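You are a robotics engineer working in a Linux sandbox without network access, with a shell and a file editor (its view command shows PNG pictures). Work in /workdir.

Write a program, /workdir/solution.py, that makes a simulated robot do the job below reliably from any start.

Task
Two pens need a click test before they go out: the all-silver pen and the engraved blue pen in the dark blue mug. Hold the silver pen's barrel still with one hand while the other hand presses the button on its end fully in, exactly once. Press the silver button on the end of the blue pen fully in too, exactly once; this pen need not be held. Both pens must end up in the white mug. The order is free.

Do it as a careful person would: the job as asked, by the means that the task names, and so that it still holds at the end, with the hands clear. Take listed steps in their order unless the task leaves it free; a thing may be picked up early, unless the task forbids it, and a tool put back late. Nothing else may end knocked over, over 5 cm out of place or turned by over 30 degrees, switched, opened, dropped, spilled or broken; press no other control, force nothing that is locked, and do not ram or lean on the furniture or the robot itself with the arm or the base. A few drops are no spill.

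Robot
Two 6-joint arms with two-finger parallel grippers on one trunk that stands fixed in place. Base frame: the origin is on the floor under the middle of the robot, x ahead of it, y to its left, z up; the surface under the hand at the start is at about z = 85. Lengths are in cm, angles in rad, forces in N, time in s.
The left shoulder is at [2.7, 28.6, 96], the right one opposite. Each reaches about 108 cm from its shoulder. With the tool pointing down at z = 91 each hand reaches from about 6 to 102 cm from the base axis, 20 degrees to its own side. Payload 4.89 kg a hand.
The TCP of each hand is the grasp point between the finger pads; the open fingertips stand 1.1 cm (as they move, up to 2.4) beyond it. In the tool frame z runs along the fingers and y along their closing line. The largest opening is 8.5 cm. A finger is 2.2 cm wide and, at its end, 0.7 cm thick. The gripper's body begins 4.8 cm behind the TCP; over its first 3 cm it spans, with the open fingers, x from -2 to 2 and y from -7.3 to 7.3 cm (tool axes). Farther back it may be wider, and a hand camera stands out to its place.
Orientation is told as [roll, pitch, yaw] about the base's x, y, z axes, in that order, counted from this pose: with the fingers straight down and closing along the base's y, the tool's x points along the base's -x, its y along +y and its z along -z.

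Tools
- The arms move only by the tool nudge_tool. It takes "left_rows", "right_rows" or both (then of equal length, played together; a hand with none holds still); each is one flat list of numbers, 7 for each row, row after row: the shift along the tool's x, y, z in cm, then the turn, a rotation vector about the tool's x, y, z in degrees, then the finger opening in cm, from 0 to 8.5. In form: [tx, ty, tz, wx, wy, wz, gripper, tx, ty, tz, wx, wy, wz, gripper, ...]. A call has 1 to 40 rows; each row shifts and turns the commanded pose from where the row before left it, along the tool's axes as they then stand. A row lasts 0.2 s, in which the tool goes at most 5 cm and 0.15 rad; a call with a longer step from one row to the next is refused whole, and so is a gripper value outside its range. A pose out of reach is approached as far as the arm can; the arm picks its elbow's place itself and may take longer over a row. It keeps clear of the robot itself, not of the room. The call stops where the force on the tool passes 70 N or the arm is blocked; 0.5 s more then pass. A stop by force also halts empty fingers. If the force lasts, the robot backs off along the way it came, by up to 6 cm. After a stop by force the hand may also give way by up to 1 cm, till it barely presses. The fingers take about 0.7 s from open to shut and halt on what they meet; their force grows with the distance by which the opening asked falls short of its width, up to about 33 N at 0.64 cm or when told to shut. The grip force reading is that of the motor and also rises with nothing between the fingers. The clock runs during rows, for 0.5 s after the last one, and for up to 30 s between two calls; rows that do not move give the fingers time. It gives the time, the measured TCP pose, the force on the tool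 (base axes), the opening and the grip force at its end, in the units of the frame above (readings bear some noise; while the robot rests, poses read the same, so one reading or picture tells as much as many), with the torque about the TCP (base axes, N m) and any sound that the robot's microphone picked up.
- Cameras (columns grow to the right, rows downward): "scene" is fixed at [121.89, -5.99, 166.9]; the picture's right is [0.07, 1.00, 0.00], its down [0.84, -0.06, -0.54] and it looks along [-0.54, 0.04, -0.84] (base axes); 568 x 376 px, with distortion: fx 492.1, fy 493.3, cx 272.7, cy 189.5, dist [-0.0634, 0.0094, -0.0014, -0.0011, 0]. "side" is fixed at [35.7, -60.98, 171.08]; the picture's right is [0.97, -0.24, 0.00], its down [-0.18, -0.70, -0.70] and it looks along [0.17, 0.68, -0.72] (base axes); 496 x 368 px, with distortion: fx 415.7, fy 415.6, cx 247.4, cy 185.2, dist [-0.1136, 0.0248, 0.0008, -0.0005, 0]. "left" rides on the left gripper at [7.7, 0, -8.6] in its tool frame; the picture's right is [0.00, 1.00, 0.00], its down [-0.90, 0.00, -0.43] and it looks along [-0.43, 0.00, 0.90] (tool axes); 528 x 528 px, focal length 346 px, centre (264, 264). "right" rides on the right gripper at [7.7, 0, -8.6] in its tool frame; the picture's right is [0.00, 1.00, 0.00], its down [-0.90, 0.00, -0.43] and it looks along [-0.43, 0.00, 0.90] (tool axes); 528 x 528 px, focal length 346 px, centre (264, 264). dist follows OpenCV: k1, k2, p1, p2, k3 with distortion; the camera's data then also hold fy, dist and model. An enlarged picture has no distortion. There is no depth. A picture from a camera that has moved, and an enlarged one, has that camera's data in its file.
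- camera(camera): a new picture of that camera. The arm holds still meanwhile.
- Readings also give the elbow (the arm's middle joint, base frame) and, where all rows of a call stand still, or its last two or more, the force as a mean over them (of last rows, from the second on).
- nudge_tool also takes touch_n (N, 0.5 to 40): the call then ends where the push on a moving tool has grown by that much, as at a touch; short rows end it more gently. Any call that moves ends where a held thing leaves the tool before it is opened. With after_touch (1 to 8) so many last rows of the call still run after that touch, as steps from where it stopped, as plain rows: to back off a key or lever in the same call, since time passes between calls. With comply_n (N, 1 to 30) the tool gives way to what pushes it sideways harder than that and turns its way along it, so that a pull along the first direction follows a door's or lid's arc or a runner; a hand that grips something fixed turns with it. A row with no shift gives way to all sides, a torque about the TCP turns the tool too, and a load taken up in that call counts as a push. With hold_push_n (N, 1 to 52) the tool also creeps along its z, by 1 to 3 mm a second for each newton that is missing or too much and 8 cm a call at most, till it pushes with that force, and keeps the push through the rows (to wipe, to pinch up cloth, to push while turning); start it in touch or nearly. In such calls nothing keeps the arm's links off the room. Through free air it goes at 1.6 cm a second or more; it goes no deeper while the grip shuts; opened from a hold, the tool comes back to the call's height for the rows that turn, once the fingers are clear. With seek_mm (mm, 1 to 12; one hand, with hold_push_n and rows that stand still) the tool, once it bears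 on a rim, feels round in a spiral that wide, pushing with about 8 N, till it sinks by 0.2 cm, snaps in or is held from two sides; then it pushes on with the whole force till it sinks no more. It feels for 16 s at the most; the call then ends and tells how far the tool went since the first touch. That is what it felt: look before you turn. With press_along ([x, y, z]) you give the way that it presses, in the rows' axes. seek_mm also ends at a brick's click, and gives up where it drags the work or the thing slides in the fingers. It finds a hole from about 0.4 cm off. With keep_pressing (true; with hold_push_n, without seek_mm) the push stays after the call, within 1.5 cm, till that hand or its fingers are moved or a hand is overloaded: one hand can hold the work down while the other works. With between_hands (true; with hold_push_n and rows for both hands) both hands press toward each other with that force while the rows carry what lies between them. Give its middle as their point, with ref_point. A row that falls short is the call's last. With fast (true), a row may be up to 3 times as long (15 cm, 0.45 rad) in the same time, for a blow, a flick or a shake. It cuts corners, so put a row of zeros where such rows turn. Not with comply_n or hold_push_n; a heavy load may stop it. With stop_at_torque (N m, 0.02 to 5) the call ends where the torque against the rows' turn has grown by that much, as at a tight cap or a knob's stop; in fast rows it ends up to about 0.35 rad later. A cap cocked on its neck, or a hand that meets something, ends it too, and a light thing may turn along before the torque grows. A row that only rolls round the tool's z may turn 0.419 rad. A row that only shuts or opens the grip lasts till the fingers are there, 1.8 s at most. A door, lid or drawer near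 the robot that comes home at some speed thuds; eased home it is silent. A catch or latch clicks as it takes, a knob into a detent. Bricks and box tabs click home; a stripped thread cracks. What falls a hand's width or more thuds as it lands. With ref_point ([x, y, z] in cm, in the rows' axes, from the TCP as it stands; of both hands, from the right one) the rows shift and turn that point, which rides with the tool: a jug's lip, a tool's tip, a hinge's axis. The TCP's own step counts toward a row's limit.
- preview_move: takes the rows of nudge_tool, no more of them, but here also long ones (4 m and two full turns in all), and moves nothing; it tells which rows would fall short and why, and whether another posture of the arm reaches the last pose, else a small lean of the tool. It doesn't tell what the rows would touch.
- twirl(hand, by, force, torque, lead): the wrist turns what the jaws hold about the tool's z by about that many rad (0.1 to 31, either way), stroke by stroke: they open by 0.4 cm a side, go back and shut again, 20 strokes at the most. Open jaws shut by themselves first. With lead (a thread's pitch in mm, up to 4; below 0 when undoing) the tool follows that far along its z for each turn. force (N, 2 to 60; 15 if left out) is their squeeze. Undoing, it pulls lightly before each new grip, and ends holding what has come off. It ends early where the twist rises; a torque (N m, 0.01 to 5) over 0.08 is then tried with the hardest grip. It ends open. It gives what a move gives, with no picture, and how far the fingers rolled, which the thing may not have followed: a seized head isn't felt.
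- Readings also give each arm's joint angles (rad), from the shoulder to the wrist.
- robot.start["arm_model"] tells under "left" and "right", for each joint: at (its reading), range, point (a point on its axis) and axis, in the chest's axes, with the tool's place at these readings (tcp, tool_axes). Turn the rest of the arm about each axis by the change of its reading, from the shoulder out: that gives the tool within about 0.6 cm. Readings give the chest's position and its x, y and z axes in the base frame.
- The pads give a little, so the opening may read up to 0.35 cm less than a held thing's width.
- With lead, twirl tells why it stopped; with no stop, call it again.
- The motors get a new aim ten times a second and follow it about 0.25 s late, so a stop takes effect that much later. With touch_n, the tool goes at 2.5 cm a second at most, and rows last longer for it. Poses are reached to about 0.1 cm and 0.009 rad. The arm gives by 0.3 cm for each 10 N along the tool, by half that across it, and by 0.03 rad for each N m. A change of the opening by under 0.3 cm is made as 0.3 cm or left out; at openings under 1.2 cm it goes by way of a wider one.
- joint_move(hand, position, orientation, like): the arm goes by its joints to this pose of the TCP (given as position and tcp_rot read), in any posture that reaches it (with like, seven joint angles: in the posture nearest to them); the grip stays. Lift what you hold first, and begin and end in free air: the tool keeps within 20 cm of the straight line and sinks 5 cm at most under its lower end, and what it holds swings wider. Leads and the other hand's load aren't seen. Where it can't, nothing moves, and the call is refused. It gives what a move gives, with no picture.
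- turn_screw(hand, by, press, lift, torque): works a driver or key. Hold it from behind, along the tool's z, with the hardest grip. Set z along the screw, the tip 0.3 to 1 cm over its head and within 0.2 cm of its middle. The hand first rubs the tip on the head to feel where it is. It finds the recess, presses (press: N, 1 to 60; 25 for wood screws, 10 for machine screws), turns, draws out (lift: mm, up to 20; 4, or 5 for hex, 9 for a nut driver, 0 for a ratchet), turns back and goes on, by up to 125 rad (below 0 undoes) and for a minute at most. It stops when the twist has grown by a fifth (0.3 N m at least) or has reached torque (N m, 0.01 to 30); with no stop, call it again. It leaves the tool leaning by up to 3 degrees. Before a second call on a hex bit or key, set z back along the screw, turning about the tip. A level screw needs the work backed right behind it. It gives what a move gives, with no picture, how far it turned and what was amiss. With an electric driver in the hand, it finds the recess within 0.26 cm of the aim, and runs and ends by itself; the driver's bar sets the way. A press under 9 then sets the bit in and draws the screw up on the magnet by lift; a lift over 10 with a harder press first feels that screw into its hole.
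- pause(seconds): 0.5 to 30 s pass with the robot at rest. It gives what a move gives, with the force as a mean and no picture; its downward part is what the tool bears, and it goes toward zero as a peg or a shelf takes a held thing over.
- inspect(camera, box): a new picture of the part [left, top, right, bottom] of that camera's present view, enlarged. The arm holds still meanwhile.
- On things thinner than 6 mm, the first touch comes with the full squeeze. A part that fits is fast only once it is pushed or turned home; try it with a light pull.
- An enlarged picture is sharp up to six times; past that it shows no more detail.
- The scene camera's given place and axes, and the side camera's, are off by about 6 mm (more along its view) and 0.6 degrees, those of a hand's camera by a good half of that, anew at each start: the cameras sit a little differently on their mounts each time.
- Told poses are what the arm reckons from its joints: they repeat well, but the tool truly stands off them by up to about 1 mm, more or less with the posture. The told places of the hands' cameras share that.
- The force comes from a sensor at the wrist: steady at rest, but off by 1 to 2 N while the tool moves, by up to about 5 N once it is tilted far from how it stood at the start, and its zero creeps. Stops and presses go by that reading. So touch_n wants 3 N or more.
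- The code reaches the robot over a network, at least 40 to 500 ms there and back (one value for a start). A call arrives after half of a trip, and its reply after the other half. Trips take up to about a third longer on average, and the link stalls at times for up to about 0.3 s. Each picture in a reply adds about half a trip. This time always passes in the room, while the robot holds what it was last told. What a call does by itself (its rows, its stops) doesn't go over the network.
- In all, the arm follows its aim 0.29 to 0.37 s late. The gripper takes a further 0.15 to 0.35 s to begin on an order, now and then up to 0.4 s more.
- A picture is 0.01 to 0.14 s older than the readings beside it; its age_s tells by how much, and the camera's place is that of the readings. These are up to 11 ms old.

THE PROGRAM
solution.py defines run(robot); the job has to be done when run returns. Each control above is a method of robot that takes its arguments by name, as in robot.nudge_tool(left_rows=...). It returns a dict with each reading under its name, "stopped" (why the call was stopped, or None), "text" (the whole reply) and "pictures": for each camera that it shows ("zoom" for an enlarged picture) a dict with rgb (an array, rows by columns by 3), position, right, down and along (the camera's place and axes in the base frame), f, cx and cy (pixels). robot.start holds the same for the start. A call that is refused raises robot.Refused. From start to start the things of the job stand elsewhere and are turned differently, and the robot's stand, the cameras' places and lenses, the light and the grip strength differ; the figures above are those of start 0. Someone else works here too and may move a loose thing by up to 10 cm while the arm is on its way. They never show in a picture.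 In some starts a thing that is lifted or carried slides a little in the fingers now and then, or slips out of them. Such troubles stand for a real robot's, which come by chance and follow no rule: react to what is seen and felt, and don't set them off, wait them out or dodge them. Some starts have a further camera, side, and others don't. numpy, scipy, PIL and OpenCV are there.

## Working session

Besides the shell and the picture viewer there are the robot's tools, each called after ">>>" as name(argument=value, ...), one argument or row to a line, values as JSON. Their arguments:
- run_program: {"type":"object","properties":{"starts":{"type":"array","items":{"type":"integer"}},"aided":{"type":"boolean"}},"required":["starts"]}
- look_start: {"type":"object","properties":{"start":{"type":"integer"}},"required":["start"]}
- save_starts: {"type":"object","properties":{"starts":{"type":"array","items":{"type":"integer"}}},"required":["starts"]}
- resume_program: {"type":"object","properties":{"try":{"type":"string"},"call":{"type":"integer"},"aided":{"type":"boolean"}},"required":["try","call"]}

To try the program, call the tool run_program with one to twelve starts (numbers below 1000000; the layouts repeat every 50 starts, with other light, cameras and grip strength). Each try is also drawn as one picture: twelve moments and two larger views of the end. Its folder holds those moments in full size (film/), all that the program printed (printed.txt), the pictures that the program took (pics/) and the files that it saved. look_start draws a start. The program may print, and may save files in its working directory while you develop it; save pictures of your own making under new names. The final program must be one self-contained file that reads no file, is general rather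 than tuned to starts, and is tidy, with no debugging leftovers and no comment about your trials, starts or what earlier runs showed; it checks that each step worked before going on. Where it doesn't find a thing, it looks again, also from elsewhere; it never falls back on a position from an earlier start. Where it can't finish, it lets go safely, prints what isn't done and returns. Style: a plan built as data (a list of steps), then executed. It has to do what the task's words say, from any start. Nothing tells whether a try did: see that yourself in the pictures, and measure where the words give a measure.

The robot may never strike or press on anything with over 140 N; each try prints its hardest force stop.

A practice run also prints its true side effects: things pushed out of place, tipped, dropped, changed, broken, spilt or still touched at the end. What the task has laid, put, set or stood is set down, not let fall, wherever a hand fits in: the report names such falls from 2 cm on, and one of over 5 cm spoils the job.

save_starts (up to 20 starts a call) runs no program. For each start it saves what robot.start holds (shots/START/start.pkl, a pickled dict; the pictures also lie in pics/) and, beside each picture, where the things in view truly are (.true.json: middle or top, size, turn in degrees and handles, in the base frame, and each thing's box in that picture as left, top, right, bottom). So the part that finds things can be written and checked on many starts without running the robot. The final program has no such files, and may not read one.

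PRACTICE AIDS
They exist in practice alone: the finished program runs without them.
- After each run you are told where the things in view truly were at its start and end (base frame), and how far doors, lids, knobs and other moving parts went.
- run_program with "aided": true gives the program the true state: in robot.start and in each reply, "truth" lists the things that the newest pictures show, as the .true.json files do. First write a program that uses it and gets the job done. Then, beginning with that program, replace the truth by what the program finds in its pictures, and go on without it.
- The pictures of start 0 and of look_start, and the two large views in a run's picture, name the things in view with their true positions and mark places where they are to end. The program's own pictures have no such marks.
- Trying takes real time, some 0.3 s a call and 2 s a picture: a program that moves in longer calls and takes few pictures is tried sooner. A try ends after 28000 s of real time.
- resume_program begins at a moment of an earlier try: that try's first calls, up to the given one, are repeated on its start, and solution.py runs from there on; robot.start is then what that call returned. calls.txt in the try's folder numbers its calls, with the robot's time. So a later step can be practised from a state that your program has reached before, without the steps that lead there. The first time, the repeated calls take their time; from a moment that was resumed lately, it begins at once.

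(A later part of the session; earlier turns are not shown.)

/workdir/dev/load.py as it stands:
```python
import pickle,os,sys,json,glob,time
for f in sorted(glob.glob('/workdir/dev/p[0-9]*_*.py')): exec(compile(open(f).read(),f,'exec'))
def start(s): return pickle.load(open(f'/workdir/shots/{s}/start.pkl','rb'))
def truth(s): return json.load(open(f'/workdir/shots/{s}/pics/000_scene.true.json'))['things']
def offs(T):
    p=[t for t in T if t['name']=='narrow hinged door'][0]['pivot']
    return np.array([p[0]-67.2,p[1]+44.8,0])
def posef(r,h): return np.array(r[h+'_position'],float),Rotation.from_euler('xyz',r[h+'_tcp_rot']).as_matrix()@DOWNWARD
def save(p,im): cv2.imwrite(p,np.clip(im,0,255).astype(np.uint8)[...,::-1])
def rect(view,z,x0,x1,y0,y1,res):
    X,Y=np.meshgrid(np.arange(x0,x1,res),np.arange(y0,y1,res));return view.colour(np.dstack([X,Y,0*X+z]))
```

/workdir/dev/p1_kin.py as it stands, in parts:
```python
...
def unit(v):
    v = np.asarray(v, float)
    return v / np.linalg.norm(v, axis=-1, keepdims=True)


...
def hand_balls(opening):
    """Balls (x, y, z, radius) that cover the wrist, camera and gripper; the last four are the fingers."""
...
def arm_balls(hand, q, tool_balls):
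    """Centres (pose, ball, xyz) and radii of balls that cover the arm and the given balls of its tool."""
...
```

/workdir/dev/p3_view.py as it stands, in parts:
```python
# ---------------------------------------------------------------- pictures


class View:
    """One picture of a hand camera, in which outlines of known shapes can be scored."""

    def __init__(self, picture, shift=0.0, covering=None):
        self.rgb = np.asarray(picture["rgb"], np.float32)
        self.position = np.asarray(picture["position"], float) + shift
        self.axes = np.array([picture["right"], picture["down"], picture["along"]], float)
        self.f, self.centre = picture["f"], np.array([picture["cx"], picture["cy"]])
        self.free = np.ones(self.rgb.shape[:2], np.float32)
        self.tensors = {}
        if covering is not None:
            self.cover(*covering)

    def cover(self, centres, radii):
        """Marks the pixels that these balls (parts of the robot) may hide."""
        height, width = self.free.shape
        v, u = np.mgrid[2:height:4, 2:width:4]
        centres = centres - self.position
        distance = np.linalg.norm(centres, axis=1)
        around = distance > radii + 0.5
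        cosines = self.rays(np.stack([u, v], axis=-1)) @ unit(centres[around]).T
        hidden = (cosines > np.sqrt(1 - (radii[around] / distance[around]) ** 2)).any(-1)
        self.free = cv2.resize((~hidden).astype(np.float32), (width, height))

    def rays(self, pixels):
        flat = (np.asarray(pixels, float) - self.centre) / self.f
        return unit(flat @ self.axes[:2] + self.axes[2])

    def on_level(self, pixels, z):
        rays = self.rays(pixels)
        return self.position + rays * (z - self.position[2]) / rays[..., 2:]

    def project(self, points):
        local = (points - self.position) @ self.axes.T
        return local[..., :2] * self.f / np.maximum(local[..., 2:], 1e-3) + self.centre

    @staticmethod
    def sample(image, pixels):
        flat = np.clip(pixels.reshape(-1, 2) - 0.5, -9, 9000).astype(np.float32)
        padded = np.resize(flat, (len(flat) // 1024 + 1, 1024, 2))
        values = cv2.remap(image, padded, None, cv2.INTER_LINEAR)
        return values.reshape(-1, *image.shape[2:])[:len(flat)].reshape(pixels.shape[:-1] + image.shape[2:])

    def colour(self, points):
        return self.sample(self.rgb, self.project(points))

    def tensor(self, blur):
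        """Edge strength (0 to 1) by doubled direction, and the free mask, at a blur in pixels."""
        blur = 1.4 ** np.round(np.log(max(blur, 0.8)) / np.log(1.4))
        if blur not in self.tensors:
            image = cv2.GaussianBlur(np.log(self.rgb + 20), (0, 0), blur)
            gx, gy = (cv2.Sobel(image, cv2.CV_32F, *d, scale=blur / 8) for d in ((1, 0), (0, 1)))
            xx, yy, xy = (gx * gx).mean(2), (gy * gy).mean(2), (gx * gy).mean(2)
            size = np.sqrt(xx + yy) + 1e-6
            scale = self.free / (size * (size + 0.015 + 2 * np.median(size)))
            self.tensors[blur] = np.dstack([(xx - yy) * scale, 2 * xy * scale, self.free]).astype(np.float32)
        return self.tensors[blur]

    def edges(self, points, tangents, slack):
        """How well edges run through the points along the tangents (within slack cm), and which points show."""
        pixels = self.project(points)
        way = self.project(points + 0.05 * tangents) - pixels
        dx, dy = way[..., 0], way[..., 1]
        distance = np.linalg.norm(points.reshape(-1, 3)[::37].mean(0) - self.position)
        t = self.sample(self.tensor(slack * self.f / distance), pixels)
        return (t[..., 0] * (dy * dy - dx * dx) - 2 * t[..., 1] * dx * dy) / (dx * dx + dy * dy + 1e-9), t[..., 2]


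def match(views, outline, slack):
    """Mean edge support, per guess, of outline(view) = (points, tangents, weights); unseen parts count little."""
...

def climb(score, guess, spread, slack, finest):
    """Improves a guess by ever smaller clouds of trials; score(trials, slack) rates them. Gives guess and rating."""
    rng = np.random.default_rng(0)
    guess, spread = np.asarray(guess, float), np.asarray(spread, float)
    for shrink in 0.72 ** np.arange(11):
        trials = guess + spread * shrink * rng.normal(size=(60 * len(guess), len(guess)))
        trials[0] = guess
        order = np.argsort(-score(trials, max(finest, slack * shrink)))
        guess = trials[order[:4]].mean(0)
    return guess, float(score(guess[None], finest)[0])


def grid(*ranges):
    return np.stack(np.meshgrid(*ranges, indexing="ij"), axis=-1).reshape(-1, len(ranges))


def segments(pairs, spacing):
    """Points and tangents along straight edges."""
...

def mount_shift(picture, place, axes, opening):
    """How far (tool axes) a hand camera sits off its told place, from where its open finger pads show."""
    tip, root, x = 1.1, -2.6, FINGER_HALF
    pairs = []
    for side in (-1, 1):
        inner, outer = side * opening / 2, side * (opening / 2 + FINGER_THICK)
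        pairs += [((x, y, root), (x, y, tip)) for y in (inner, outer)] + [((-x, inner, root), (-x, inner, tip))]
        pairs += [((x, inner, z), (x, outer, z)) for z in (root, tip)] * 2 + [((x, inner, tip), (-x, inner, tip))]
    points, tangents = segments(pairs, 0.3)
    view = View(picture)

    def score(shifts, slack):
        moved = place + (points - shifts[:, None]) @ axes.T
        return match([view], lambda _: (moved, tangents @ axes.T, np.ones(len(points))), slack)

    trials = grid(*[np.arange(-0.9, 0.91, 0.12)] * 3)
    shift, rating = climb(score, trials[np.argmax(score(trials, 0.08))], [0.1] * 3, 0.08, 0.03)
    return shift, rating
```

View /workdir/v/f.png

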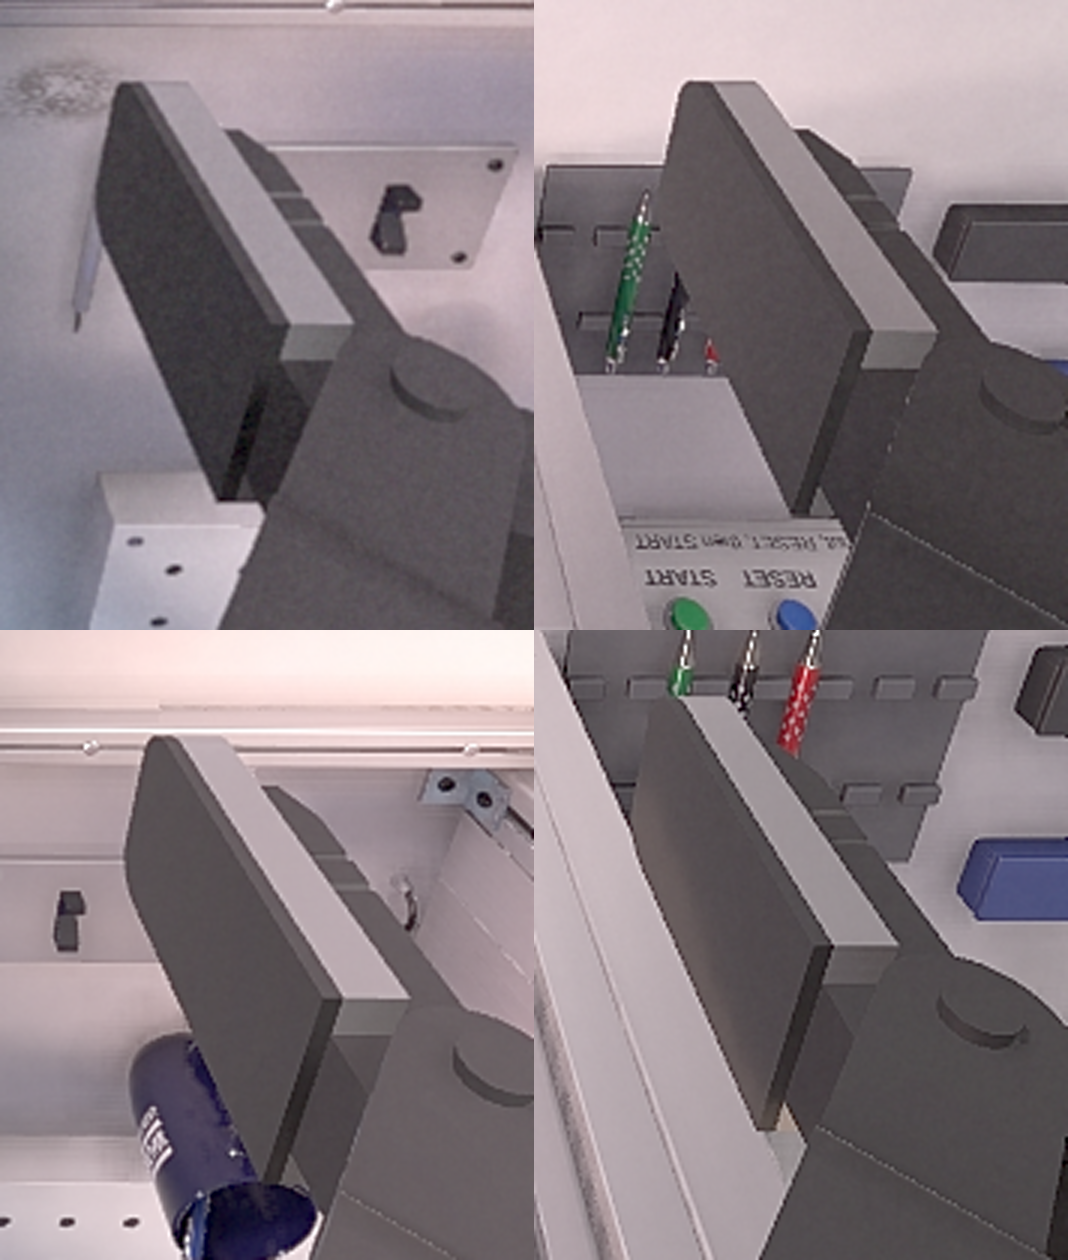

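```bash
cd /workdir; cat > /tmp/a.py <<'E'
exec(open('/workdir/dev/load.py').read())
MOUNT=np.array([7.7,0,-8.6]);CAM=np.array([[0,1,0],[-0.903,0,-0.43],[-0.43,0,0.903]])
r=start(0);p,A=posef(r,'right');c=r['pictures']['right']
print(A.T@(c['position']-p),np.array([c['right'],c['down'],c['along']])@A,c['cx'],c['cy'])
L=[]
for s in range(40):
    r=start(s)
    for h in('left','right'):
        p,A=posef(r,h);c=r['pictures'][h];L.append(np.r_[A.T@(c['position']-p),(np.array([c['right'],c['down'],c['along']])@A)[2]])
print(np.mean(L,0),np.std(L,0))
def model(m,op):
    y0,y1,z0,z1,yr,xf,xs=m;x=1.1;o=op/2;pairs=[]
    for s in(-1,1):
        a,b,r=s*(o+y0),s*(o+y1),s*(o+yr)
        pairs+=[((x,a,z0),(x,a,z1)),((x,b,z0),(x,b,z1))]+[((x,a,z),(x,b,z)) for z in(z0,z1)]*3
        pairs+=[((xf,r,z0),(xf,r,z1-.3)),((x-.3,r,z1),(xf+.3,r,z1))]+[((xs,a,z0),(xs,b-s*.1,z0))]*2
    P=[];T=[]
    for a,b in np.array(pairs):
        n=10 if abs(a[1]-b[1])<.01 else 3
        P+=list(a+(b-a)*(np.arange(n)[:,None]+.5)/n);T+=[unit(b-a)]*n
    return np.array(P),np.array(T)
V=[]
for s in range(40):
    r=start(s)
    for h in('left','right'):
        c=dict(r['pictures'][h]);c['position']=MOUNT;c['right'],c['down'],c['along']=CAM
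        v=View(c);[v.tensor(b) for b in (1,1.4,2,2.7)];v.rgb=v.rgb[:1]
        v.tensors={k:t.astype(np.float32) for k,t in v.tensors.items()}
        V.append((v,r[h+'_opening']))
        if len(V)>=40:break
    if len(V)>=40:break
def fit(v,op,m):
    P,T=model(m,op)
    sc=lambda sh,sl:match([v],lambda _:(P-sh[:,None],T,np.ones(len(P))),sl)
    tr=grid(*[np.arange(-0.84,0.85,0.12)]*3)
    return climb(sc,tr[np.argmax(sc(tr,.08))],[.1]*3,.08,.03)
m=np.array([.13,.7,-2.5,1.1,0,-1.1,.65])
for it in range(4):
    F=[fit(v,op,m) for v,op in V];S=np.array([f[0] for f in F]);Q=np.array([f[1] for f in F])
    print(m.round(3),'mean',S.mean(0).round(3),'sd',S.std(0).round(3),'q',Q.mean().round(3),Q.min().round(3))
    def sc(ms,sl):
        out=[]
        for mm in ms:
            P,T=model(mm,8.53);out.append(np.mean([match([v],lambda _:((P-sh)[None],T,np.ones(len(P))),sl)[0] for (v,op),sh in list(zip(V,S))[:16]]))
        return np.array(out)
    for k in range(7):
        ms=np.tile(m,(21,1));ms[:,k]+=np.linspace(-.15,.15,21);m=ms[np.argmax(sc(ms,.04))]
print(m)
E
time python /tmp/a.py
```

```text
[ 7.81010438 -0.04437989 -8.54      ] [[-1.30000007e-03  9.99999400e-01  1.20000000e-03]
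 [-9.02600595e-01 -6.05201197e-04 -4.30600000e-01]
 [-4.30597539e-01 -1.66119783e-03  9.02600000e-01]] 264.0 264.0
[ 7.69051984e+00 -9.67775164e-03 -8.59239971e+00 -4.30373456e-01
 -2.97344667e-05  9.02653795e-01] [0.09742046 0.09943214 0.04169225 0.00096688 0.00089637 0.00046815]
[ 0.13  0.7  -2.5   1.1   0.   -1.1   0.65] mean [-0.004 -0.009  0.155] sd [0.23  0.208 0.363] q 0.618 0.543
[ 0.175  0.655 -2.5    1.025 -0.015 -1.01   0.68 ] mean [ 0.008 -0.006  0.151] sd [0.23  0.207 0.361] q 0.695 0.593
[ 0.205  0.655 -2.5    1.025 -0.045 -0.95   0.695] mean [ 0.021 -0.005  0.145] sd [0.23  0.208 0.36 ] q 0.724 0.58
[ 0.205  0.67  -2.5    1.01  -0.06  -0.905  0.71 ] mean [ 0.029 -0.005  0.142] sd [0.231 0.207 0.361] q 0.743 0.606
[ 0.205  0.67  -2.5    0.98  -0.075 -0.875  0.71 ]
real	0m16.361s
user	0m14.283s
sys	0m2.498s
```

```bash
cd /workdir; grep -h "in hand pen button" runs/009_start2/log.txt runs/009_start3/log.txt; cat > /tmp/b.py <<'E'
exec(open('/workdir/dev/load.py').read())
for f in sorted(glob.glob('runs/00[5689]*/*.pkl'))[:26]:
    d=pickle.load(open(f,'rb'));c=d['pic']
    if 'r' not in d: continue
    for h in('right','left'):
        p,A=posef(d['r'],h);o=A.T@(np.array(c['position'])-p)
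        if np.linalg.norm(o)<14: print(f,h,o.round(2),(np.array([c['right'],c['down'],c['along']])@A)[2].round(4))
E
python /tmp/b.py
```

```text
   in hand pen button [0.11 0.02 1.25] [-0.94  0.    0.32] -0.0
   in hand pen button [ 0.09 -0.    1.3 ] [-0.95  0.    0.32] -0.0
   in hand pen button [0.12 0.   1.23] [-0.93 -0.    0.37] -0.0
   in hand pen button [0.05 0.08 1.26] [-0.93 -0.    0.38] -0.0
   in hand pen button [0.11 0.04 1.2 ] [-0.93  0.    0.38] -0.0
   in hand pen button [ 0.08 -0.01  1.15] [-0.93  0.    0.38] -0.0
   in hand pen button [ 0.09 -0.03  1.14] [-0.93  0.    0.38] -0.0
   in hand pen button [0.02 0.02 1.26] [-0.93 -0.    0.37] -0.0
   in hand pen button [ 0.08 -0.    1.21] [-0.93 -0.    0.38] -0.0
   in hand pen button [-0.03  0.24  1.2 ] [-0.95 -0.03  0.32] -0.0
   in hand pen button [-0.01  0.22  1.1 ] [-0.94 -0.02  0.33] -0.0
   in hand pen button [-0.07  0.19  1.06] [-0.92 -0.01  0.39] -0.0
   in hand pen button [-0.07  0.17  1.08] [-0.92 -0.01  0.39] -0.0
   in hand pen button [-0.06  0.2   1.07] [-0.92 -0.01  0.39] -0.0
   in hand pen button [-0.03  0.17  1.13] [-0.92 -0.01  0.39] -0.0
   in hand pen button [-0.07  0.08  1.11] [-0.92 -0.01  0.39] -0.0
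   in hand pen button [-0.04  0.15  1.07] [-0.92 -0.    0.4 ] -0.0
   in hand pen button [-0.    0.15  1.12] [-0.92 -0.01  0.4 ] -0.0
runs/005_start0/b1.pkl right [ 7.57  0.09 -8.64] [-4.308e-01 -3.000e-04  9.023e-01]
runs/005_start0/b2.pkl right [ 7.55 -0.01 -8.73] [-4.294e-01  6.000e-04  9.031e-01]
runs/005_start0/b3.pkl right [ 7.49 -0.01 -8.72] [-0.4296  0.0021  0.9031]
runs/005_start0/b4.pkl right [ 7.55  0.01 -8.64] [-0.4299  0.0019  0.9028]
runs/005_start0/s1.pkl right [ 7.84 -0.05 -8.6 ] [-0.4306 -0.0021  0.9026]
runs/005_start0/s2.pkl right [ 7.81 -0.05 -8.48] [-0.4303 -0.0021  0.9027]
runs/006_start0/p0.pkl right [ 7.53  0.06 -8.69] [-0.4304  0.0015  0.9027]
runs/006_start0/p1.pkl left [ 7.57 -0.03 -8.47] [-4.301e-01  1.000e-04  9.027e-01]
runs/006_start0/p2.pkl left [ 7.56 -0.04 -8.49] [-4.300e-01  1.000e-04  9.028e-01]
runs/006_start0/p3.pkl right [ 7.58  0.06 -8.7 ] [-0.4306  0.0011  0.9026]
runs/008_start0/g0.pkl right [ 7.57  0.04 -8.69] [-4.302e-01 -3.000e-04  9.028e-01]
runs/008_start0/g1.pkl right [ 7.56  0.04 -8.68] [-4.303e-01 -7.000e-04  9.028e-01]
runs/009_start2/g0.pkl right [ 7.5  -0.05 -8.6 ] [-4.261e-01 -4.000e-04  9.047e-01]
runs/009_start2/g1.pkl right [ 7.55 -0.04 -8.64] [-4.288e-01 -1.000e-04  9.034e-01]
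runs/009_start3/g0.pkl right [ 7.62 -0.08 -8.52] [-4.300e-01  7.000e-04  9.029e-01]
runs/009_start3/g1.pkl right [ 7.58 -0.06 -8.51] [-4.294e-01  8.000e-04  9.031e-01]
runs/009_start4/g0.pkl right [ 7.54  0.04 -8.67] [-0.4301  0.      0.9028]
runs/009_start4/g1.pkl right [ 7.56  0.02 -8.7 ] [-4.293e-01 -2.000e-04  9.032e-01]
runs/009_start5/g0.pkl right [ 7.58 -0.02 -8.61] [-0.4293 -0.001   0.9031]
runs/009_start5/g1.pkl right [ 7.61 -0.06 -8.59] [-4.298e-01 -7.000e-04  9.030e-01]
runs/009_start6/g0.pkl right [ 7.6   0.09 -8.71] [-4.312e-01 -1.000e-04  9.022e-01]
runs/009_start6/g1.pkl right [ 7.63  0.05 -8.68] [-4.308e-01 -1.000e-04  9.024e-01]
runs/009_start7/g0.pkl right [ 7.59 -0.05 -8.63] [-4.306e-01 -2.000e-04  9.026e-01]
runs/009_start7/g1.pkl right [ 7.6  -0.08 -8.59] [-4.309e-01  3.000e-04  9.024e-01]
runs/009_start8/g0.pkl right [ 7.63 -0.06 -8.56] [-0.4309  0.001   0.9024]
runs/009_start8/g1.pkl right [ 7.62 -0.06 -8.55] [-4.311e-01  6.000e-04  9.023e-01]
```

```bash
cd /workdir; cat > /tmp/a.py <<'E'
exec(open('/workdir/dev/load.py').read())
MOUNT=np.array([7.7,0,-8.6]);CAM=np.array([[0,1,0],[-0.9027,0,-0.4304],[-0.4304,0,0.9027]])
def model(m,op):
    y0,y1,z0,z1,yr,xf,xs=m;x=1.1;o=op/2;pairs=[]
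    for s in(-1,1):
        a,b,r=s*(o+y0),s*(o+y1),s*(o+yr)
        pairs+=[((x,a,z0),(x,a,z1)),((x,b,z0),(x,b,z1))]+[((x,a,z),(x,b,z)) for z in(z0,z1)]*3
        pairs+=[((xf,r,z0),(xf,r,z1-.3)),((x-.3,r,z1),(xf+.3,r,z1))]+[((xs,a,z0),(xs,b-s*.1,z0))]*2
    P=[];T=[]
    for a,b in np.array(pairs):
        n=10 if abs(a[1]-b[1])<.01 else 3
        P+=list(a+(b-a)*(np.arange(n)[:,None]+.5)/n);T+=[unit(b-a)]*n
    return np.array(P),np.array(T)
def fit(v,op,m):
    P,T=model(m,op)
    sc=lambda sh,sl:match([v],lambda _:(P-sh[:,None],T,np.ones(len(P))),sl)
    tr=grid(*[np.arange(-1.08,1.1,0.12)]*3)
    return climb(sc,tr[np.argmax(sc(tr,.08))],[.1]*3,.08,.03)
m=[ 0.205,  0.67,  -2.5,    1.0,  -0.06, -0.9,  0.71 ]
F=[];ims=[]
for s in range(40):
    r=start(s)
    for h in('left','right'):
        c=dict(r['pictures'][h]);c['position']=MOUNT;c['right'],c['down'],c['along']=CAM
        v=View(c);F.append(fit(v,r[h+'_opening'],m))
        if s in(0,7):
            P,T=model(m,8.53);u=v.project(P-F[-1][0]);im=cv2.resize(255*(v.rgb[290:500,350:528]/255)**.6,None,fx=3,fy=3,interpolation=cv2.INTER_CUBIC)
            for x,y in (u-[350,290])*3: cv2.circle(im,(int(x),int(y)),1,(255,0,0),-1)
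            ims.append(im)
save('v/f.png',np.vstack([np.hstack(ims[:2]),np.hstack(ims[2:])]))
S=np.array([f[0] for f in F]);Q=np.array([f[1] for f in F])
print('mean',S.mean(0).round(3),'sd',S.std(0).round(3),'q',Q.mean().round(3),Q.min().round(3),np.abs(S).max(0))
print((S@CAM.T).mean(0),(S@CAM.T).std(0))
E
time python /tmp/a.py
```

```text
mean [0.013 0.005 0.136] sd [0.243 0.212 0.344] q 0.751 0.609 [0.51386235 0.57424012 0.75884949]
[ 0.00532007 -0.07042269  0.11674943] [0.2117805  0.2069629  0.36688763]
real	0m16.029s
user	0m15.262s
sys	0m1.252s
```

View /workdir/v/f.png

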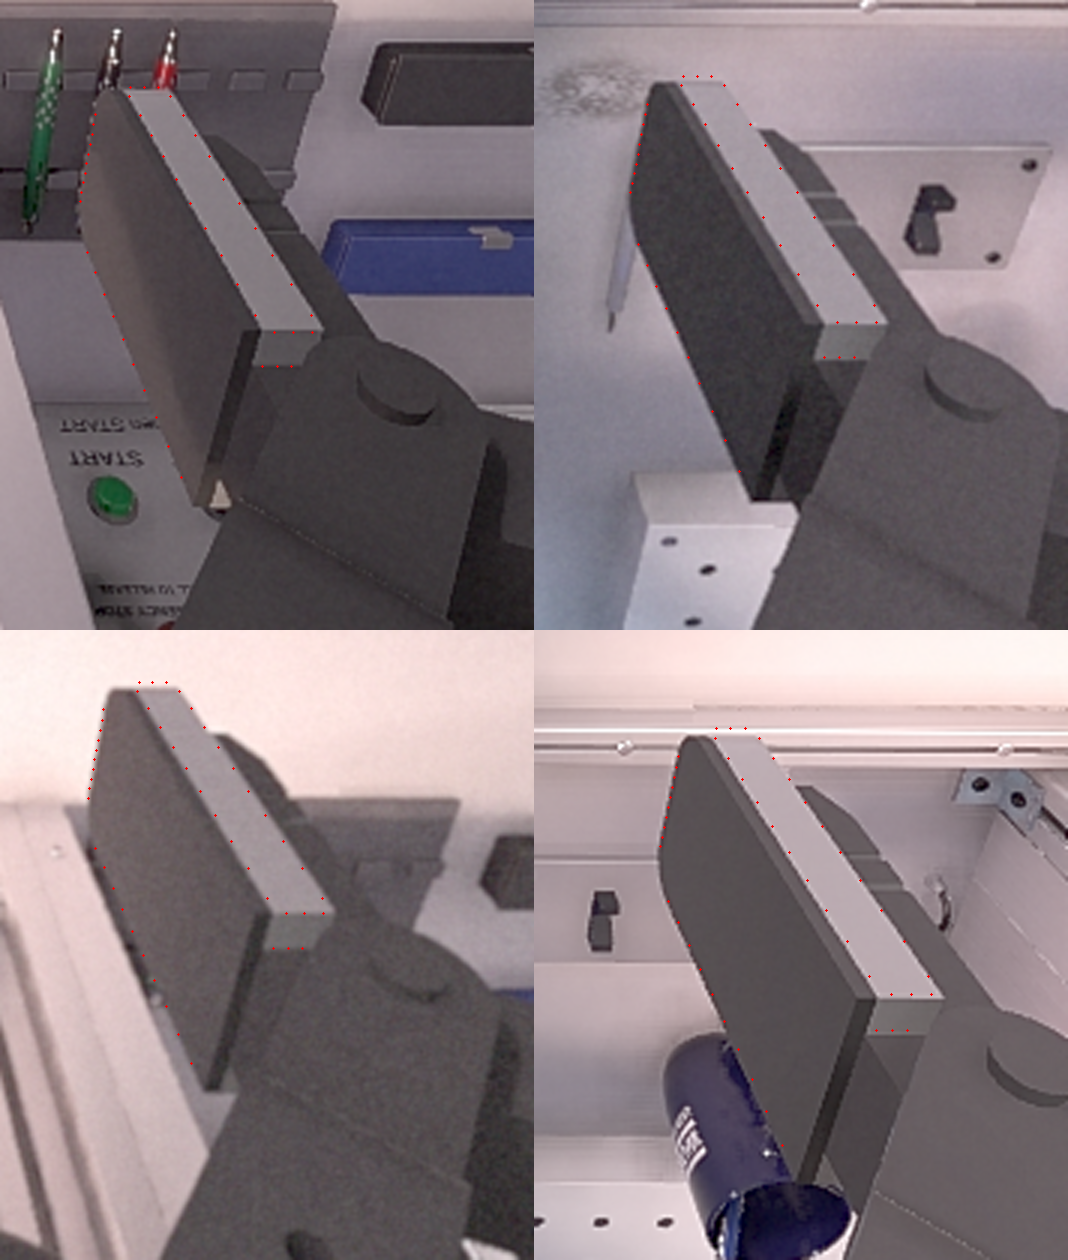

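```bash
cd /workdir; cat >> /tmp/a.py <<'E'
M1=0;M2=0;k=0
Y,Z=np.meshgrid(np.arange(3.8,5.4,.01),np.arange(-3.2,1.8,.01));X,Z2=np.meshgrid(np.arange(-1.6,1.6,.01),np.arange(-3.2,1.8,.01))
for s in range(40):
    r=start(s)
    for h in('left','right'):
        c=dict(r['pictures'][h]);c['position']=MOUNT+S[k];c['right'],c['down'],c['along']=CAM;k+=1
        v=View(c)
        for sg in(-1,1):
            M1=M1+v.colour(np.dstack([0*Y+1.1,sg*Y,Z]));M2=M2+v.colour(np.dstack([X,0*X+sg*4.265,Z2]))
im=np.hstack([M1,M2])/160;im=255*(im/200)**.7
for z in np.arange(-3,1.8,.5): im[int(round((z+3.2)*100)),::8]=(255,0,0)
for y in (4,4.265,4.5,5): im[::8,int(round((y-3.8)*100))]=(255,0,0)
for x in (-1.1,0,1.1): im[::8,160+int(round((x+1.6)*100))]=(255,0,0)
save('v/f.png',cv2.resize(im[::-1],None,fx=1.6,fy=1.6))
E
python /tmp/a.py
```

```text
mean [0.013 0.005 0.136] sd [0.243 0.212 0.344] q 0.751 0.609 [0.51386235 0.57424012 0.75884949]
[ 0.00532007 -0.07042269  0.11674943] [0.2117805  0.2069629  0.36688763]
```

View /workdir/v/f.png

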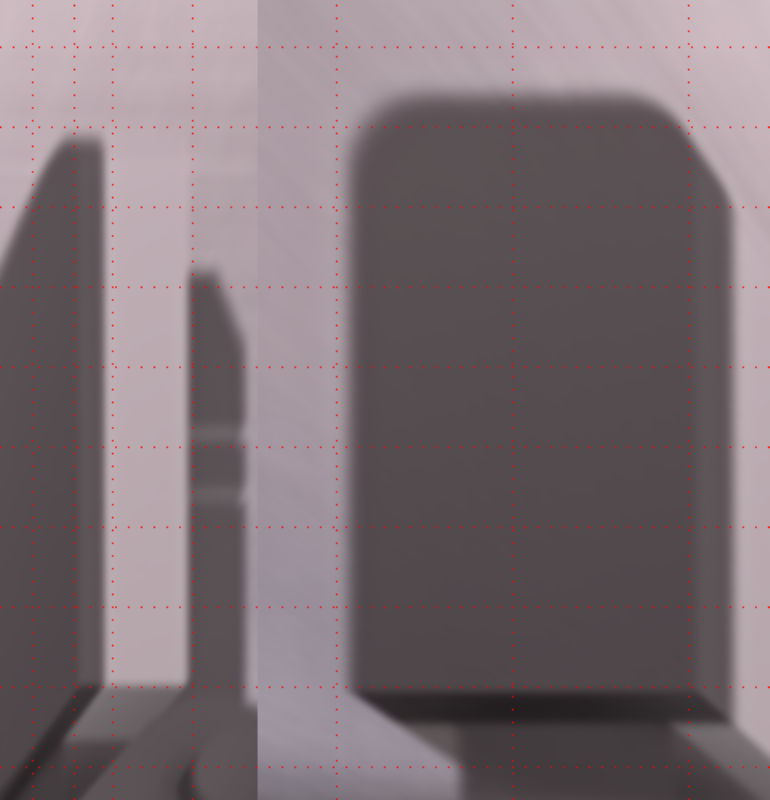

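```bash
cd /workdir; python - <<'E'
s=open('dev/p3_view.py').read()
s=s.replace('''# ---------------------------------------------------------------- pictures

''','''# ---------------------------------------------------------------- pictures

MOUNT = np.array([7.7, 0.0, -8.6])
GAZE = np.array([-0.43, 0.0, 0.903])

''')
s=s.replace("def __init__(self, picture, shift=0.0, covering=None):","def __init__(self, picture, position, covering=None):")
s=s.replace('self.position = np.asarray(picture["position"], float) + shift','self.position = position')
i=s.index('def mount_shift')
s=s[:i]+'''def camera_mount(picture, axes, opening):
    """Where a hand camera really sits in the tool frame, from where the pads of its open fingers show."""
    near, far, root, pairs = FINGER_HALF, -1.0, -2.62, []
    for side in (-1, 1):
        pad, inner, outer = side * (opening / 2 + np.array([-0.015, 0.205, 0.685]))
        pairs += [((near, y, root), (near, y, 0.8)) for y in (inner, outer)]
        pairs += [((x, inner, z), (x, outer, z)) for x, z in ((near, root), (near, 0.8), (0.71, root))] * 3
        pairs += [((far, pad, root), (far, pad, 0.7)), ((-0.6, pad, 1.08), (0.7, pad, 1.08))]
    points, tangents = segments(pairs, 0.3)
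    view = View(picture, np.zeros(3))

    def score(mounts, slack):
        moved = (points - mounts[:, None]) @ axes.T
        return match([view], lambda _: (moved, tangents @ axes.T, np.ones(len(points))), slack)

    trials = MOUNT + grid(*[np.arange(-1.05, 1.1, 0.15)] * 3)
    return climb(score, trials[np.argmax(score(trials, 0.1))], [0.12] * 3, 0.1, 0.03)
'''
open('dev/p3_view.py','w').write(s)
E
cat > /tmp/a.py <<'E'
exec(open('/workdir/dev/load.py').read())
F=[]
for s in range(40):
    r=start(s)
    for h in('left','right'):
        F.append(camera_mount(r['pictures'][h],posef(r,h)[1],r[h+'_opening']))
S=np.array([f[0] for f in F])-MOUNT;Q=np.array([f[1] for f in F])
print('mean',S.mean(0).round(3),'sd',S.std(0).round(3),'q',Q.mean().round(3),np.sort(Q)[:5].round(3),np.abs(S).max(0))
print(S[:2])
E
time python /tmp/a.py
```

```text
mean [0.012 0.005 0.008] sd [0.244 0.214 0.352] q 0.778 [0.677 0.68  0.693 0.699 0.7  ] [0.53578193 0.56638146 0.87337919]
[[ 0.1218451   0.1643085  -0.28839448]
 [-0.1075518   0.05361843 -0.16969525]]
real	0m12.668s
user	0m12.022s
sys	0m0.970s
```

```bash
cd /workdir; cat > /tmp/b.py <<'E'
exec(open('/workdir/dev/load.py').read())
fs=['005_start0/b1','005_start0/b3','009_start2/g0','009_start5/g0','005_start0/s1','005_start0/s2','006_start0/p1','006_start0/p0']
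R=[]
for f in fs:
    d=pickle.load(open(f'runs/{f}.pkl','rb'))
    a=cv2.resize(d['pic']['rgb'],(330,330),interpolation=cv2.INTER_AREA);z=d.get('zoom',d['pic']);print(f,z['rgb'].shape,z['f'],z['cx'],z['cy'],np.round(np.array(z['along'])-d['pic']['along'],4))
    R.append(np.vstack([a,cv2.resize(z['rgb'],(330,330),interpolation=cv2.INTER_AREA)]))
save('v/f.png',np.vstack([np.hstack(R[:4]),np.hstack(R[4:])]))
print([(start(s)['right_position'],start(s)['left_position'],offs(truth(s))[:2].round(0).tolist()) for s in range(8)])
E
python /tmp/b.py
```

```text
005_start0/b1 (528, 528, 3) 1381.9 748.0 1024.0 [0.0001 0.0003 0.0001]
005_start0/b3 (528, 528, 3) 1036.4 180.0 360.0 [ 0.0007 -0.0004  0.0005]
009_start2/g0 (528, 528, 3) 1036.4 255.0 -78.0 [0.0001 0.     0.0001]
009_start5/g0 (528, 528, 3) 1036.4 267.0 -78.0 [0.0001 0.0001 0.0001]
005_start0/s1 (528, 528, 3) 691.0 262.0 68.0 [0.0009 0.     0.0007]
005_start0/s2 (528, 528, 3) 691.0 264.0 260.0 [0.001  0.     0.0005]
006_start0/p1 (528, 528, 3) 2072.9 234.0 408.0 [0. 0. 0.]
006_start0/p0 (528, 528, 3) 1036.4 267.0 -45.0 [-0.0002  0.0001  0.    ]
[([52.93, -31.43, 118.26], [43.43, 19.09, 123.26], [0.0, 0.0]), ([49.45, -26.4, 120.82], [43.97, 17.71, 122.37], [-10.0, 5.0]), ([45.66, -32.51, 120.63], [37.92, 8.27, 124.77], [0.0, 0.0]), ([46.63, -31.08, 117.58], [38.4, 5.44, 121.99], [5.0, -10.0]), ([47.69, -29.45, 123.49], [37.14, 11.4, 124.11], [0.0, -5.0]), ([47.05, -30.39, 122.37], [37.87, 8.33, 123.92], [0.0, -5.0]), ([52.71, -38.62, 118.6], [45.03, 14.89, 123.65], [5.0, -5.0]), ([48.47, -28.13, 123.94], [38.39, 5.66, 121.66], [5.0, -5.0])]
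```

View /workdir/v/f.png

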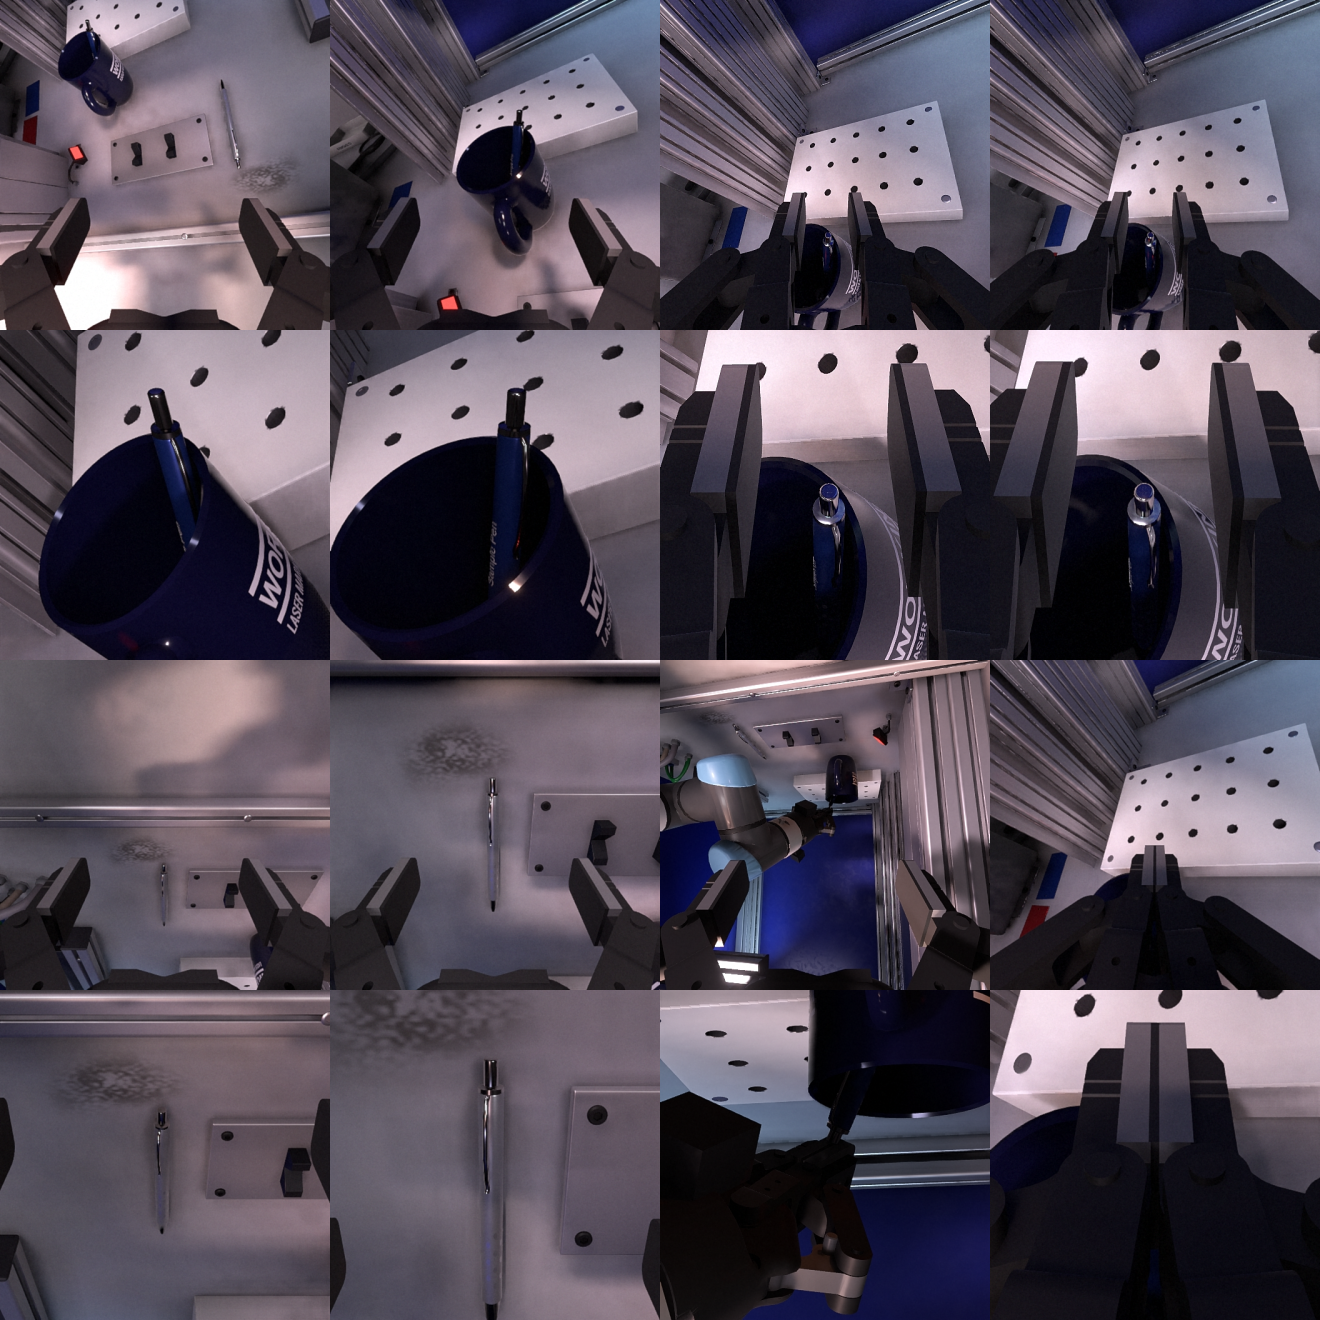

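```bash
cd /workdir; python - <<'E'
s=open('dev/p3_view.py').read()
i=s.index('class View');j=s.index('def climb')
s=s[:i]+'''class View:
    """One picture of a hand camera, in which outlines of known shapes can be scored."""

    def __init__(self, picture, position, covering=None):
        self.rgb = np.asarray(picture["rgb"], np.float32)
        self.position = position
        self.axes = np.array([picture["right"], picture["down"], picture["along"]], float)
        self.f, self.centre = picture["f"], np.array([picture["cx"], picture["cy"]])
        self.depth = np.full(self.rgb.shape[:2], 999, np.float32)
        self.tensors = {}
        if covering is not None:
            self.cover(*covering)

    def cover(self, centres, radii):
        """Notes how far each pixel sees before it meets one of these balls (parts of the robot)."""
        height, width = self.depth.shape
        v, u = np.mgrid[2:height:4, 2:width:4]
        centres = centres - self.position
        distance = np.linalg.norm(centres, axis=1)
        around = distance > radii + 0.5
        hit = self.rays(np.stack([u, v], axis=-1)) @ centres[around].T > np.sqrt((distance ** 2 - radii ** 2)[around])
        depth = np.where(hit, distance[around], 999).min(-1).astype(np.float32)
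        self.depth = cv2.resize(depth, (width, height), interpolation=cv2.INTER_NEAREST)

    def rays(self, pixels):
        flat = (np.asarray(pixels, float) - self.centre) / self.f
        return unit(flat @ self.axes[:2] + self.axes[2])

    def on_level(self, pixels, z):
        rays = self.rays(pixels)
        return self.position + rays * (z - self.position[2]) / rays[..., 2:]

    def project(self, points):
        local = (points - self.position) @ self.axes.T
        return local[..., :2] * self.f / np.maximum(local[..., 2:], 1e-3) + self.centre

    @staticmethod
    def sample(image, pixels):
        flat = np.clip(pixels.reshape(-1, 2) - 0.5, -9, 9000).astype(np.float32)
        padded = np.resize(flat, (len(flat) // 1024 + 1, 1024, 2))
        values = cv2.remap(image, padded, None, cv2.INTER_LINEAR)
        return values.reshape(-1, *image.shape[2:])[:len(flat)].reshape(pixels.shape[:-1] + image.shape[2:])

    def colour(self, points):
        return self.sample(self.rgb, self.project(points))

    def shows(self, points):
        return self.sample(self.depth, self.project(points)) > np.linalg.norm(points - self.position, axis=-1)

    def tensor(self, points, slack):
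        """Edge strength (0 to 1) by doubled direction, and the free depth, blurred by slack cm at the points."""
        distance = np.linalg.norm(points.reshape(-1, 3)[::37].mean(0) - self.position)
        blur = 1.4 ** np.round(np.log(max(slack * self.f / distance, 0.9)) / np.log(1.4))
        if blur not in self.tensors:
            image = cv2.GaussianBlur(np.log(self.rgb + 20), (0, 0), blur)
            gx, gy = (cv2.Sobel(image, cv2.CV_32F, *d, scale=blur / 8) for d in ((1, 0), (0, 1)))
            xx, yy, xy = (gx * gx).mean(2), (gy * gy).mean(2), (gx * gy).mean(2)
            size = np.sqrt(xx + yy) + 1e-6
            scale = 1 / (size * (size + 0.015 + 2 * np.median(size)))
            self.tensors[blur] = np.dstack([(xx - yy) * scale, 2 * xy * scale, self.depth]).astype(np.float32)
        return self.tensors[blur]

    def edges(self, points, tangents, slack):
        """How well edges run through the points along the tangents (within slack cm), and which points show."""
        pixels = self.project(points)
        way = self.project(points + 0.05 * tangents) - pixels
        dx, dy = way[..., 0], way[..., 1]
        t = self.sample(self.tensor(points, slack), pixels)
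        support = (t[..., 0] * (dy * dy - dx * dx) - 2 * t[..., 1] * dx * dy) / (dx * dx + dy * dy + 1e-9)
        return support, t[..., 2] ** 2 > ((points - self.position) ** 2).sum(-1)


def match(views, outline, slack):
    """Mean edge support, per guess, of outline(view) = (points, tangents, weights, in sight).

    Parts out of sight count as a quarter of their weight without support."""
    support = weight = 0.0
    for view in views:
        points, tangents, weights, in_sight = outline(view)
        edges, free = view.edges(points, tangents, slack)
        free = free & in_sight
        support = support + (edges * free * weights).sum(-1)
        weight = weight + ((0.75 * free + 0.25) * weights).sum(-1)
    return support / (weight + 1e-6)


'''+s[j:]
s=s.replace("(moved, tangents @ axes.T, np.ones(len(points)))","(moved, tangents @ axes.T, 1.0, True)")
s=s.replace('''def grid(*ranges):''','''def best_of(score, trials, spread, slack, finest, count=5):
    """Rates all trials coarsely and refines the best few that lie apart. Gives (guess, rating), best first."""
    ratings = np.concatenate([score(part, slack) for part in np.array_split(trials, len(trials) // 4000 + 1)])
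    found = []
    while len(found) < count and ratings.max() > -1:
        top = trials[np.argmax(ratings)]
        ratings[(np.abs(trials - top) <= 4 * np.asarray(spread)).all(1)] = -1
        found.append(climb(score, top, spread, slack, finest))
    return sorted(found, key=lambda pair: -pair[1])


def grid(*ranges):''')
s=s.replace("return climb(score, trials[np.argmax(score(trials, 0.1))], [0.12] * 3, 0.1, 0.03)","return best_of(score, trials, [0.12] * 3, 0.1, 0.03, 2)[0]")
open('dev/p3_view.py','w').write(s)
E
cat > /tmp/b.py <<'E'
exec(open('/workdir/dev/load.py').read())
def mk(d,key,h,mount):
    p,A=posef(d['r'],h);return View(d[key],p+A@mount)
r=start(0);mount=camera_mount(r['pictures']['right'],posef(r,'right')[1],8.53)[0];print(mount)
d=pickle.load(open('runs/005_start0/s2.pkl','rb'));v=mk(d,'zoom','right',mount)
a=rect(v,85.5,75.5,91,-14.3,-11.9,.0125)
for x in np.arange(76,91,1): a[::6,int((x-75.5)/.0125)]=(255,0,0)
for y in (-13.6,-13.1,-12.6): a[int((y+14.3)/.0125),::16]=(255,0,0)
d=pickle.load(open('runs/005_start0/b1.pkl','rb'));v=mk(d,'pic','right',mount)
B=[]
for z,x0,x1,y0,y1 in((85.4,74,88,-13,11),(87.4,100,121,-13,19)):
    b=rect(v,z,x0,x1,y0,y1,.05)
    for x in np.arange(x0,x1,2): b[::6,int((x-x0)/.05)]=(255,0,0)
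    for y in np.arange(y0,y1,2): b[int((y-y0)/.05),::6]=(255,0,0)
    B.append(np.pad(b,((0,640-b.shape[0]),(0,0),(0,0))))
b=rect(v,85.5,64,74,-22,10,.05)
for x in np.arange(64,74,2): b[::6,int((x-64)/.05)]=(255,0,0)
B=np.hstack(B+[b]);B=np.pad(B,((0,0),(0,a.shape[1]-B.shape[1]),(0,0)))
save('v/f.png',np.vstack([a,B]))
print([t for t in truth(0) if 'door' not in t['name']])
E
python /tmp/b.py
```

```text
[ 7.5924482   0.05361843 -8.76969525]
[{'name': 'blank ballpoint pen', 'centre': [83.7, -13.1, 85.7], 'size': [1.5, 1.0, 12.7], 'yaw': 90.0, 'tilt': 90, 'foot_top_z': [84.9, 86.6], 'box': [214, 222, 220, 288]}, {'name': 'mug', 'centre': [42.2, 0.7, 89.7], 'size': [11.6, 7.8, 9.5], 'yaw': -175.0, 'tilt': 0, 'foot_top_z': [85.0, 94.5], 'handles': [[36.9, 0.2, 90.5]], 'box': [261, 65, 298, 102]}, {'name': 'pen button', 'centre': [97.1, 1.6, 97.0], 'moves': 'slides', 'axis': [-0.26, 0.42, -0.87], 'now': -0.0, 'shut_open': [0.0, 0.5], 'box': [306, 296, 312, 300]}, {'name': 'engraved ballpoint pen', 'centre': [95.1, 4.3, 91.1], 'size': [1.5, 1.0, 12.7], 'yaw': 31.0, 'tilt': 30, 'foot_top_z': [85.3, 96.8], 'box': [308, 293, 336, 303]}]
```

View /workdir/v/f.png

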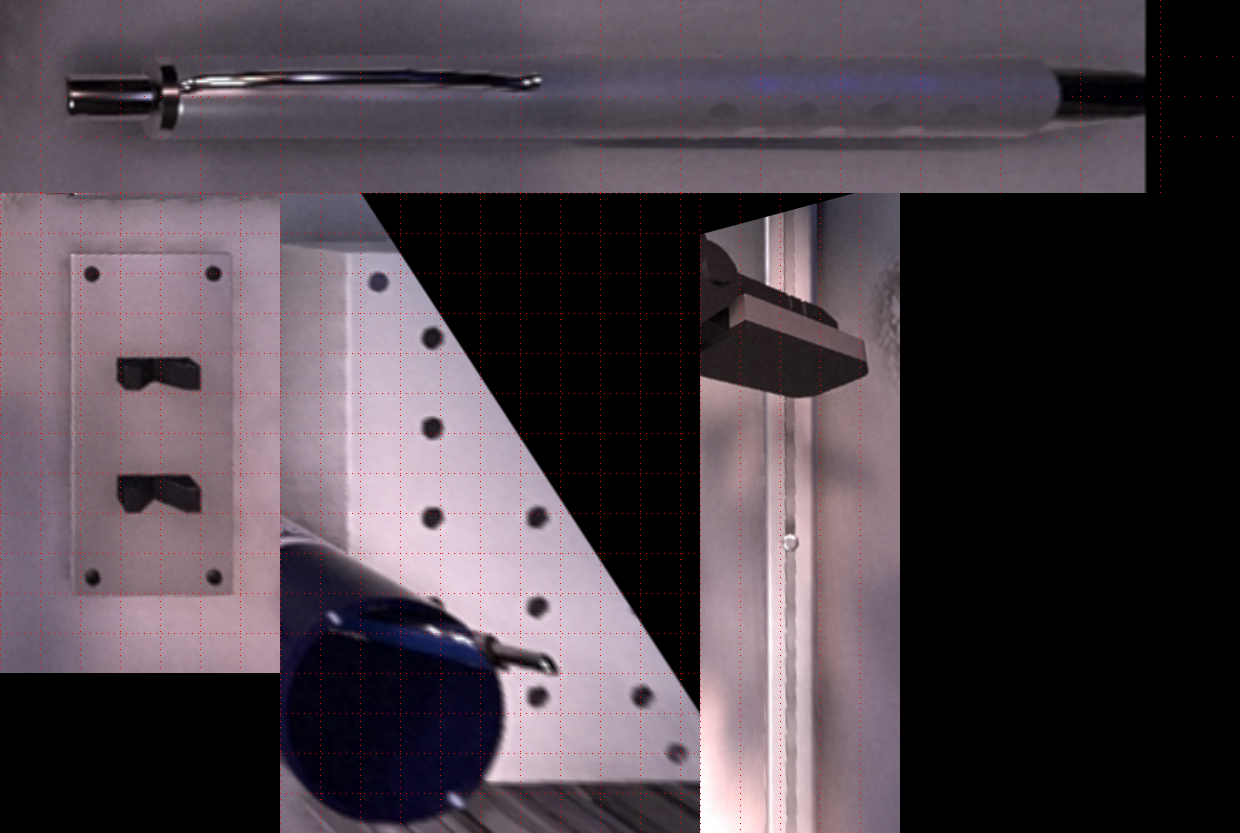

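```bash
cd /workdir; cat > /tmp/b.py <<'E'
exec(open('/workdir/dev/load.py').read())
V=[]
for s in range(0,24):
    r=start(s);o=offs(truth(s))
    for h in('left','right'):
        p,A=posef(r,h);m=camera_mount(r['pictures'][h],A,8.53)[0]
        c,rad=arm_balls(h,np.delete(r[h+'_joint angles'],2),hand_balls(8.5))
        V.append(View(r['pictures'][h],p+A@m-o-[84.6,13.6,85],(c[0],rad)))
out=[]
for z in (.3,.8,1.9,2.4):
    X,Y=np.meshgrid(np.arange(-20,26,.1),np.arange(-32,6,.1));P=np.dstack([X,Y,0*X+z]);S=0;W=1e-3
    for v in V:
        w=v.shows(P)[...,None]*1.;S=S+v.colour(P)*w;W=W+w
    b=S/W
    for x in np.arange(-20,26,5): b[::6,int((x+20)/.1)]=(0,255,0)
    for y in np.arange(-30,6,5): b[int((y+32)/.1),::6]=(0,255,0)
    out.append(b)
save('v/f.png',cv2.resize(np.vstack([np.hstack(out[:2]),np.hstack(out[2:])]),None,fx=1.4,fy=1.4))
E
python /tmp/b.py
```

```text
(no output)
```

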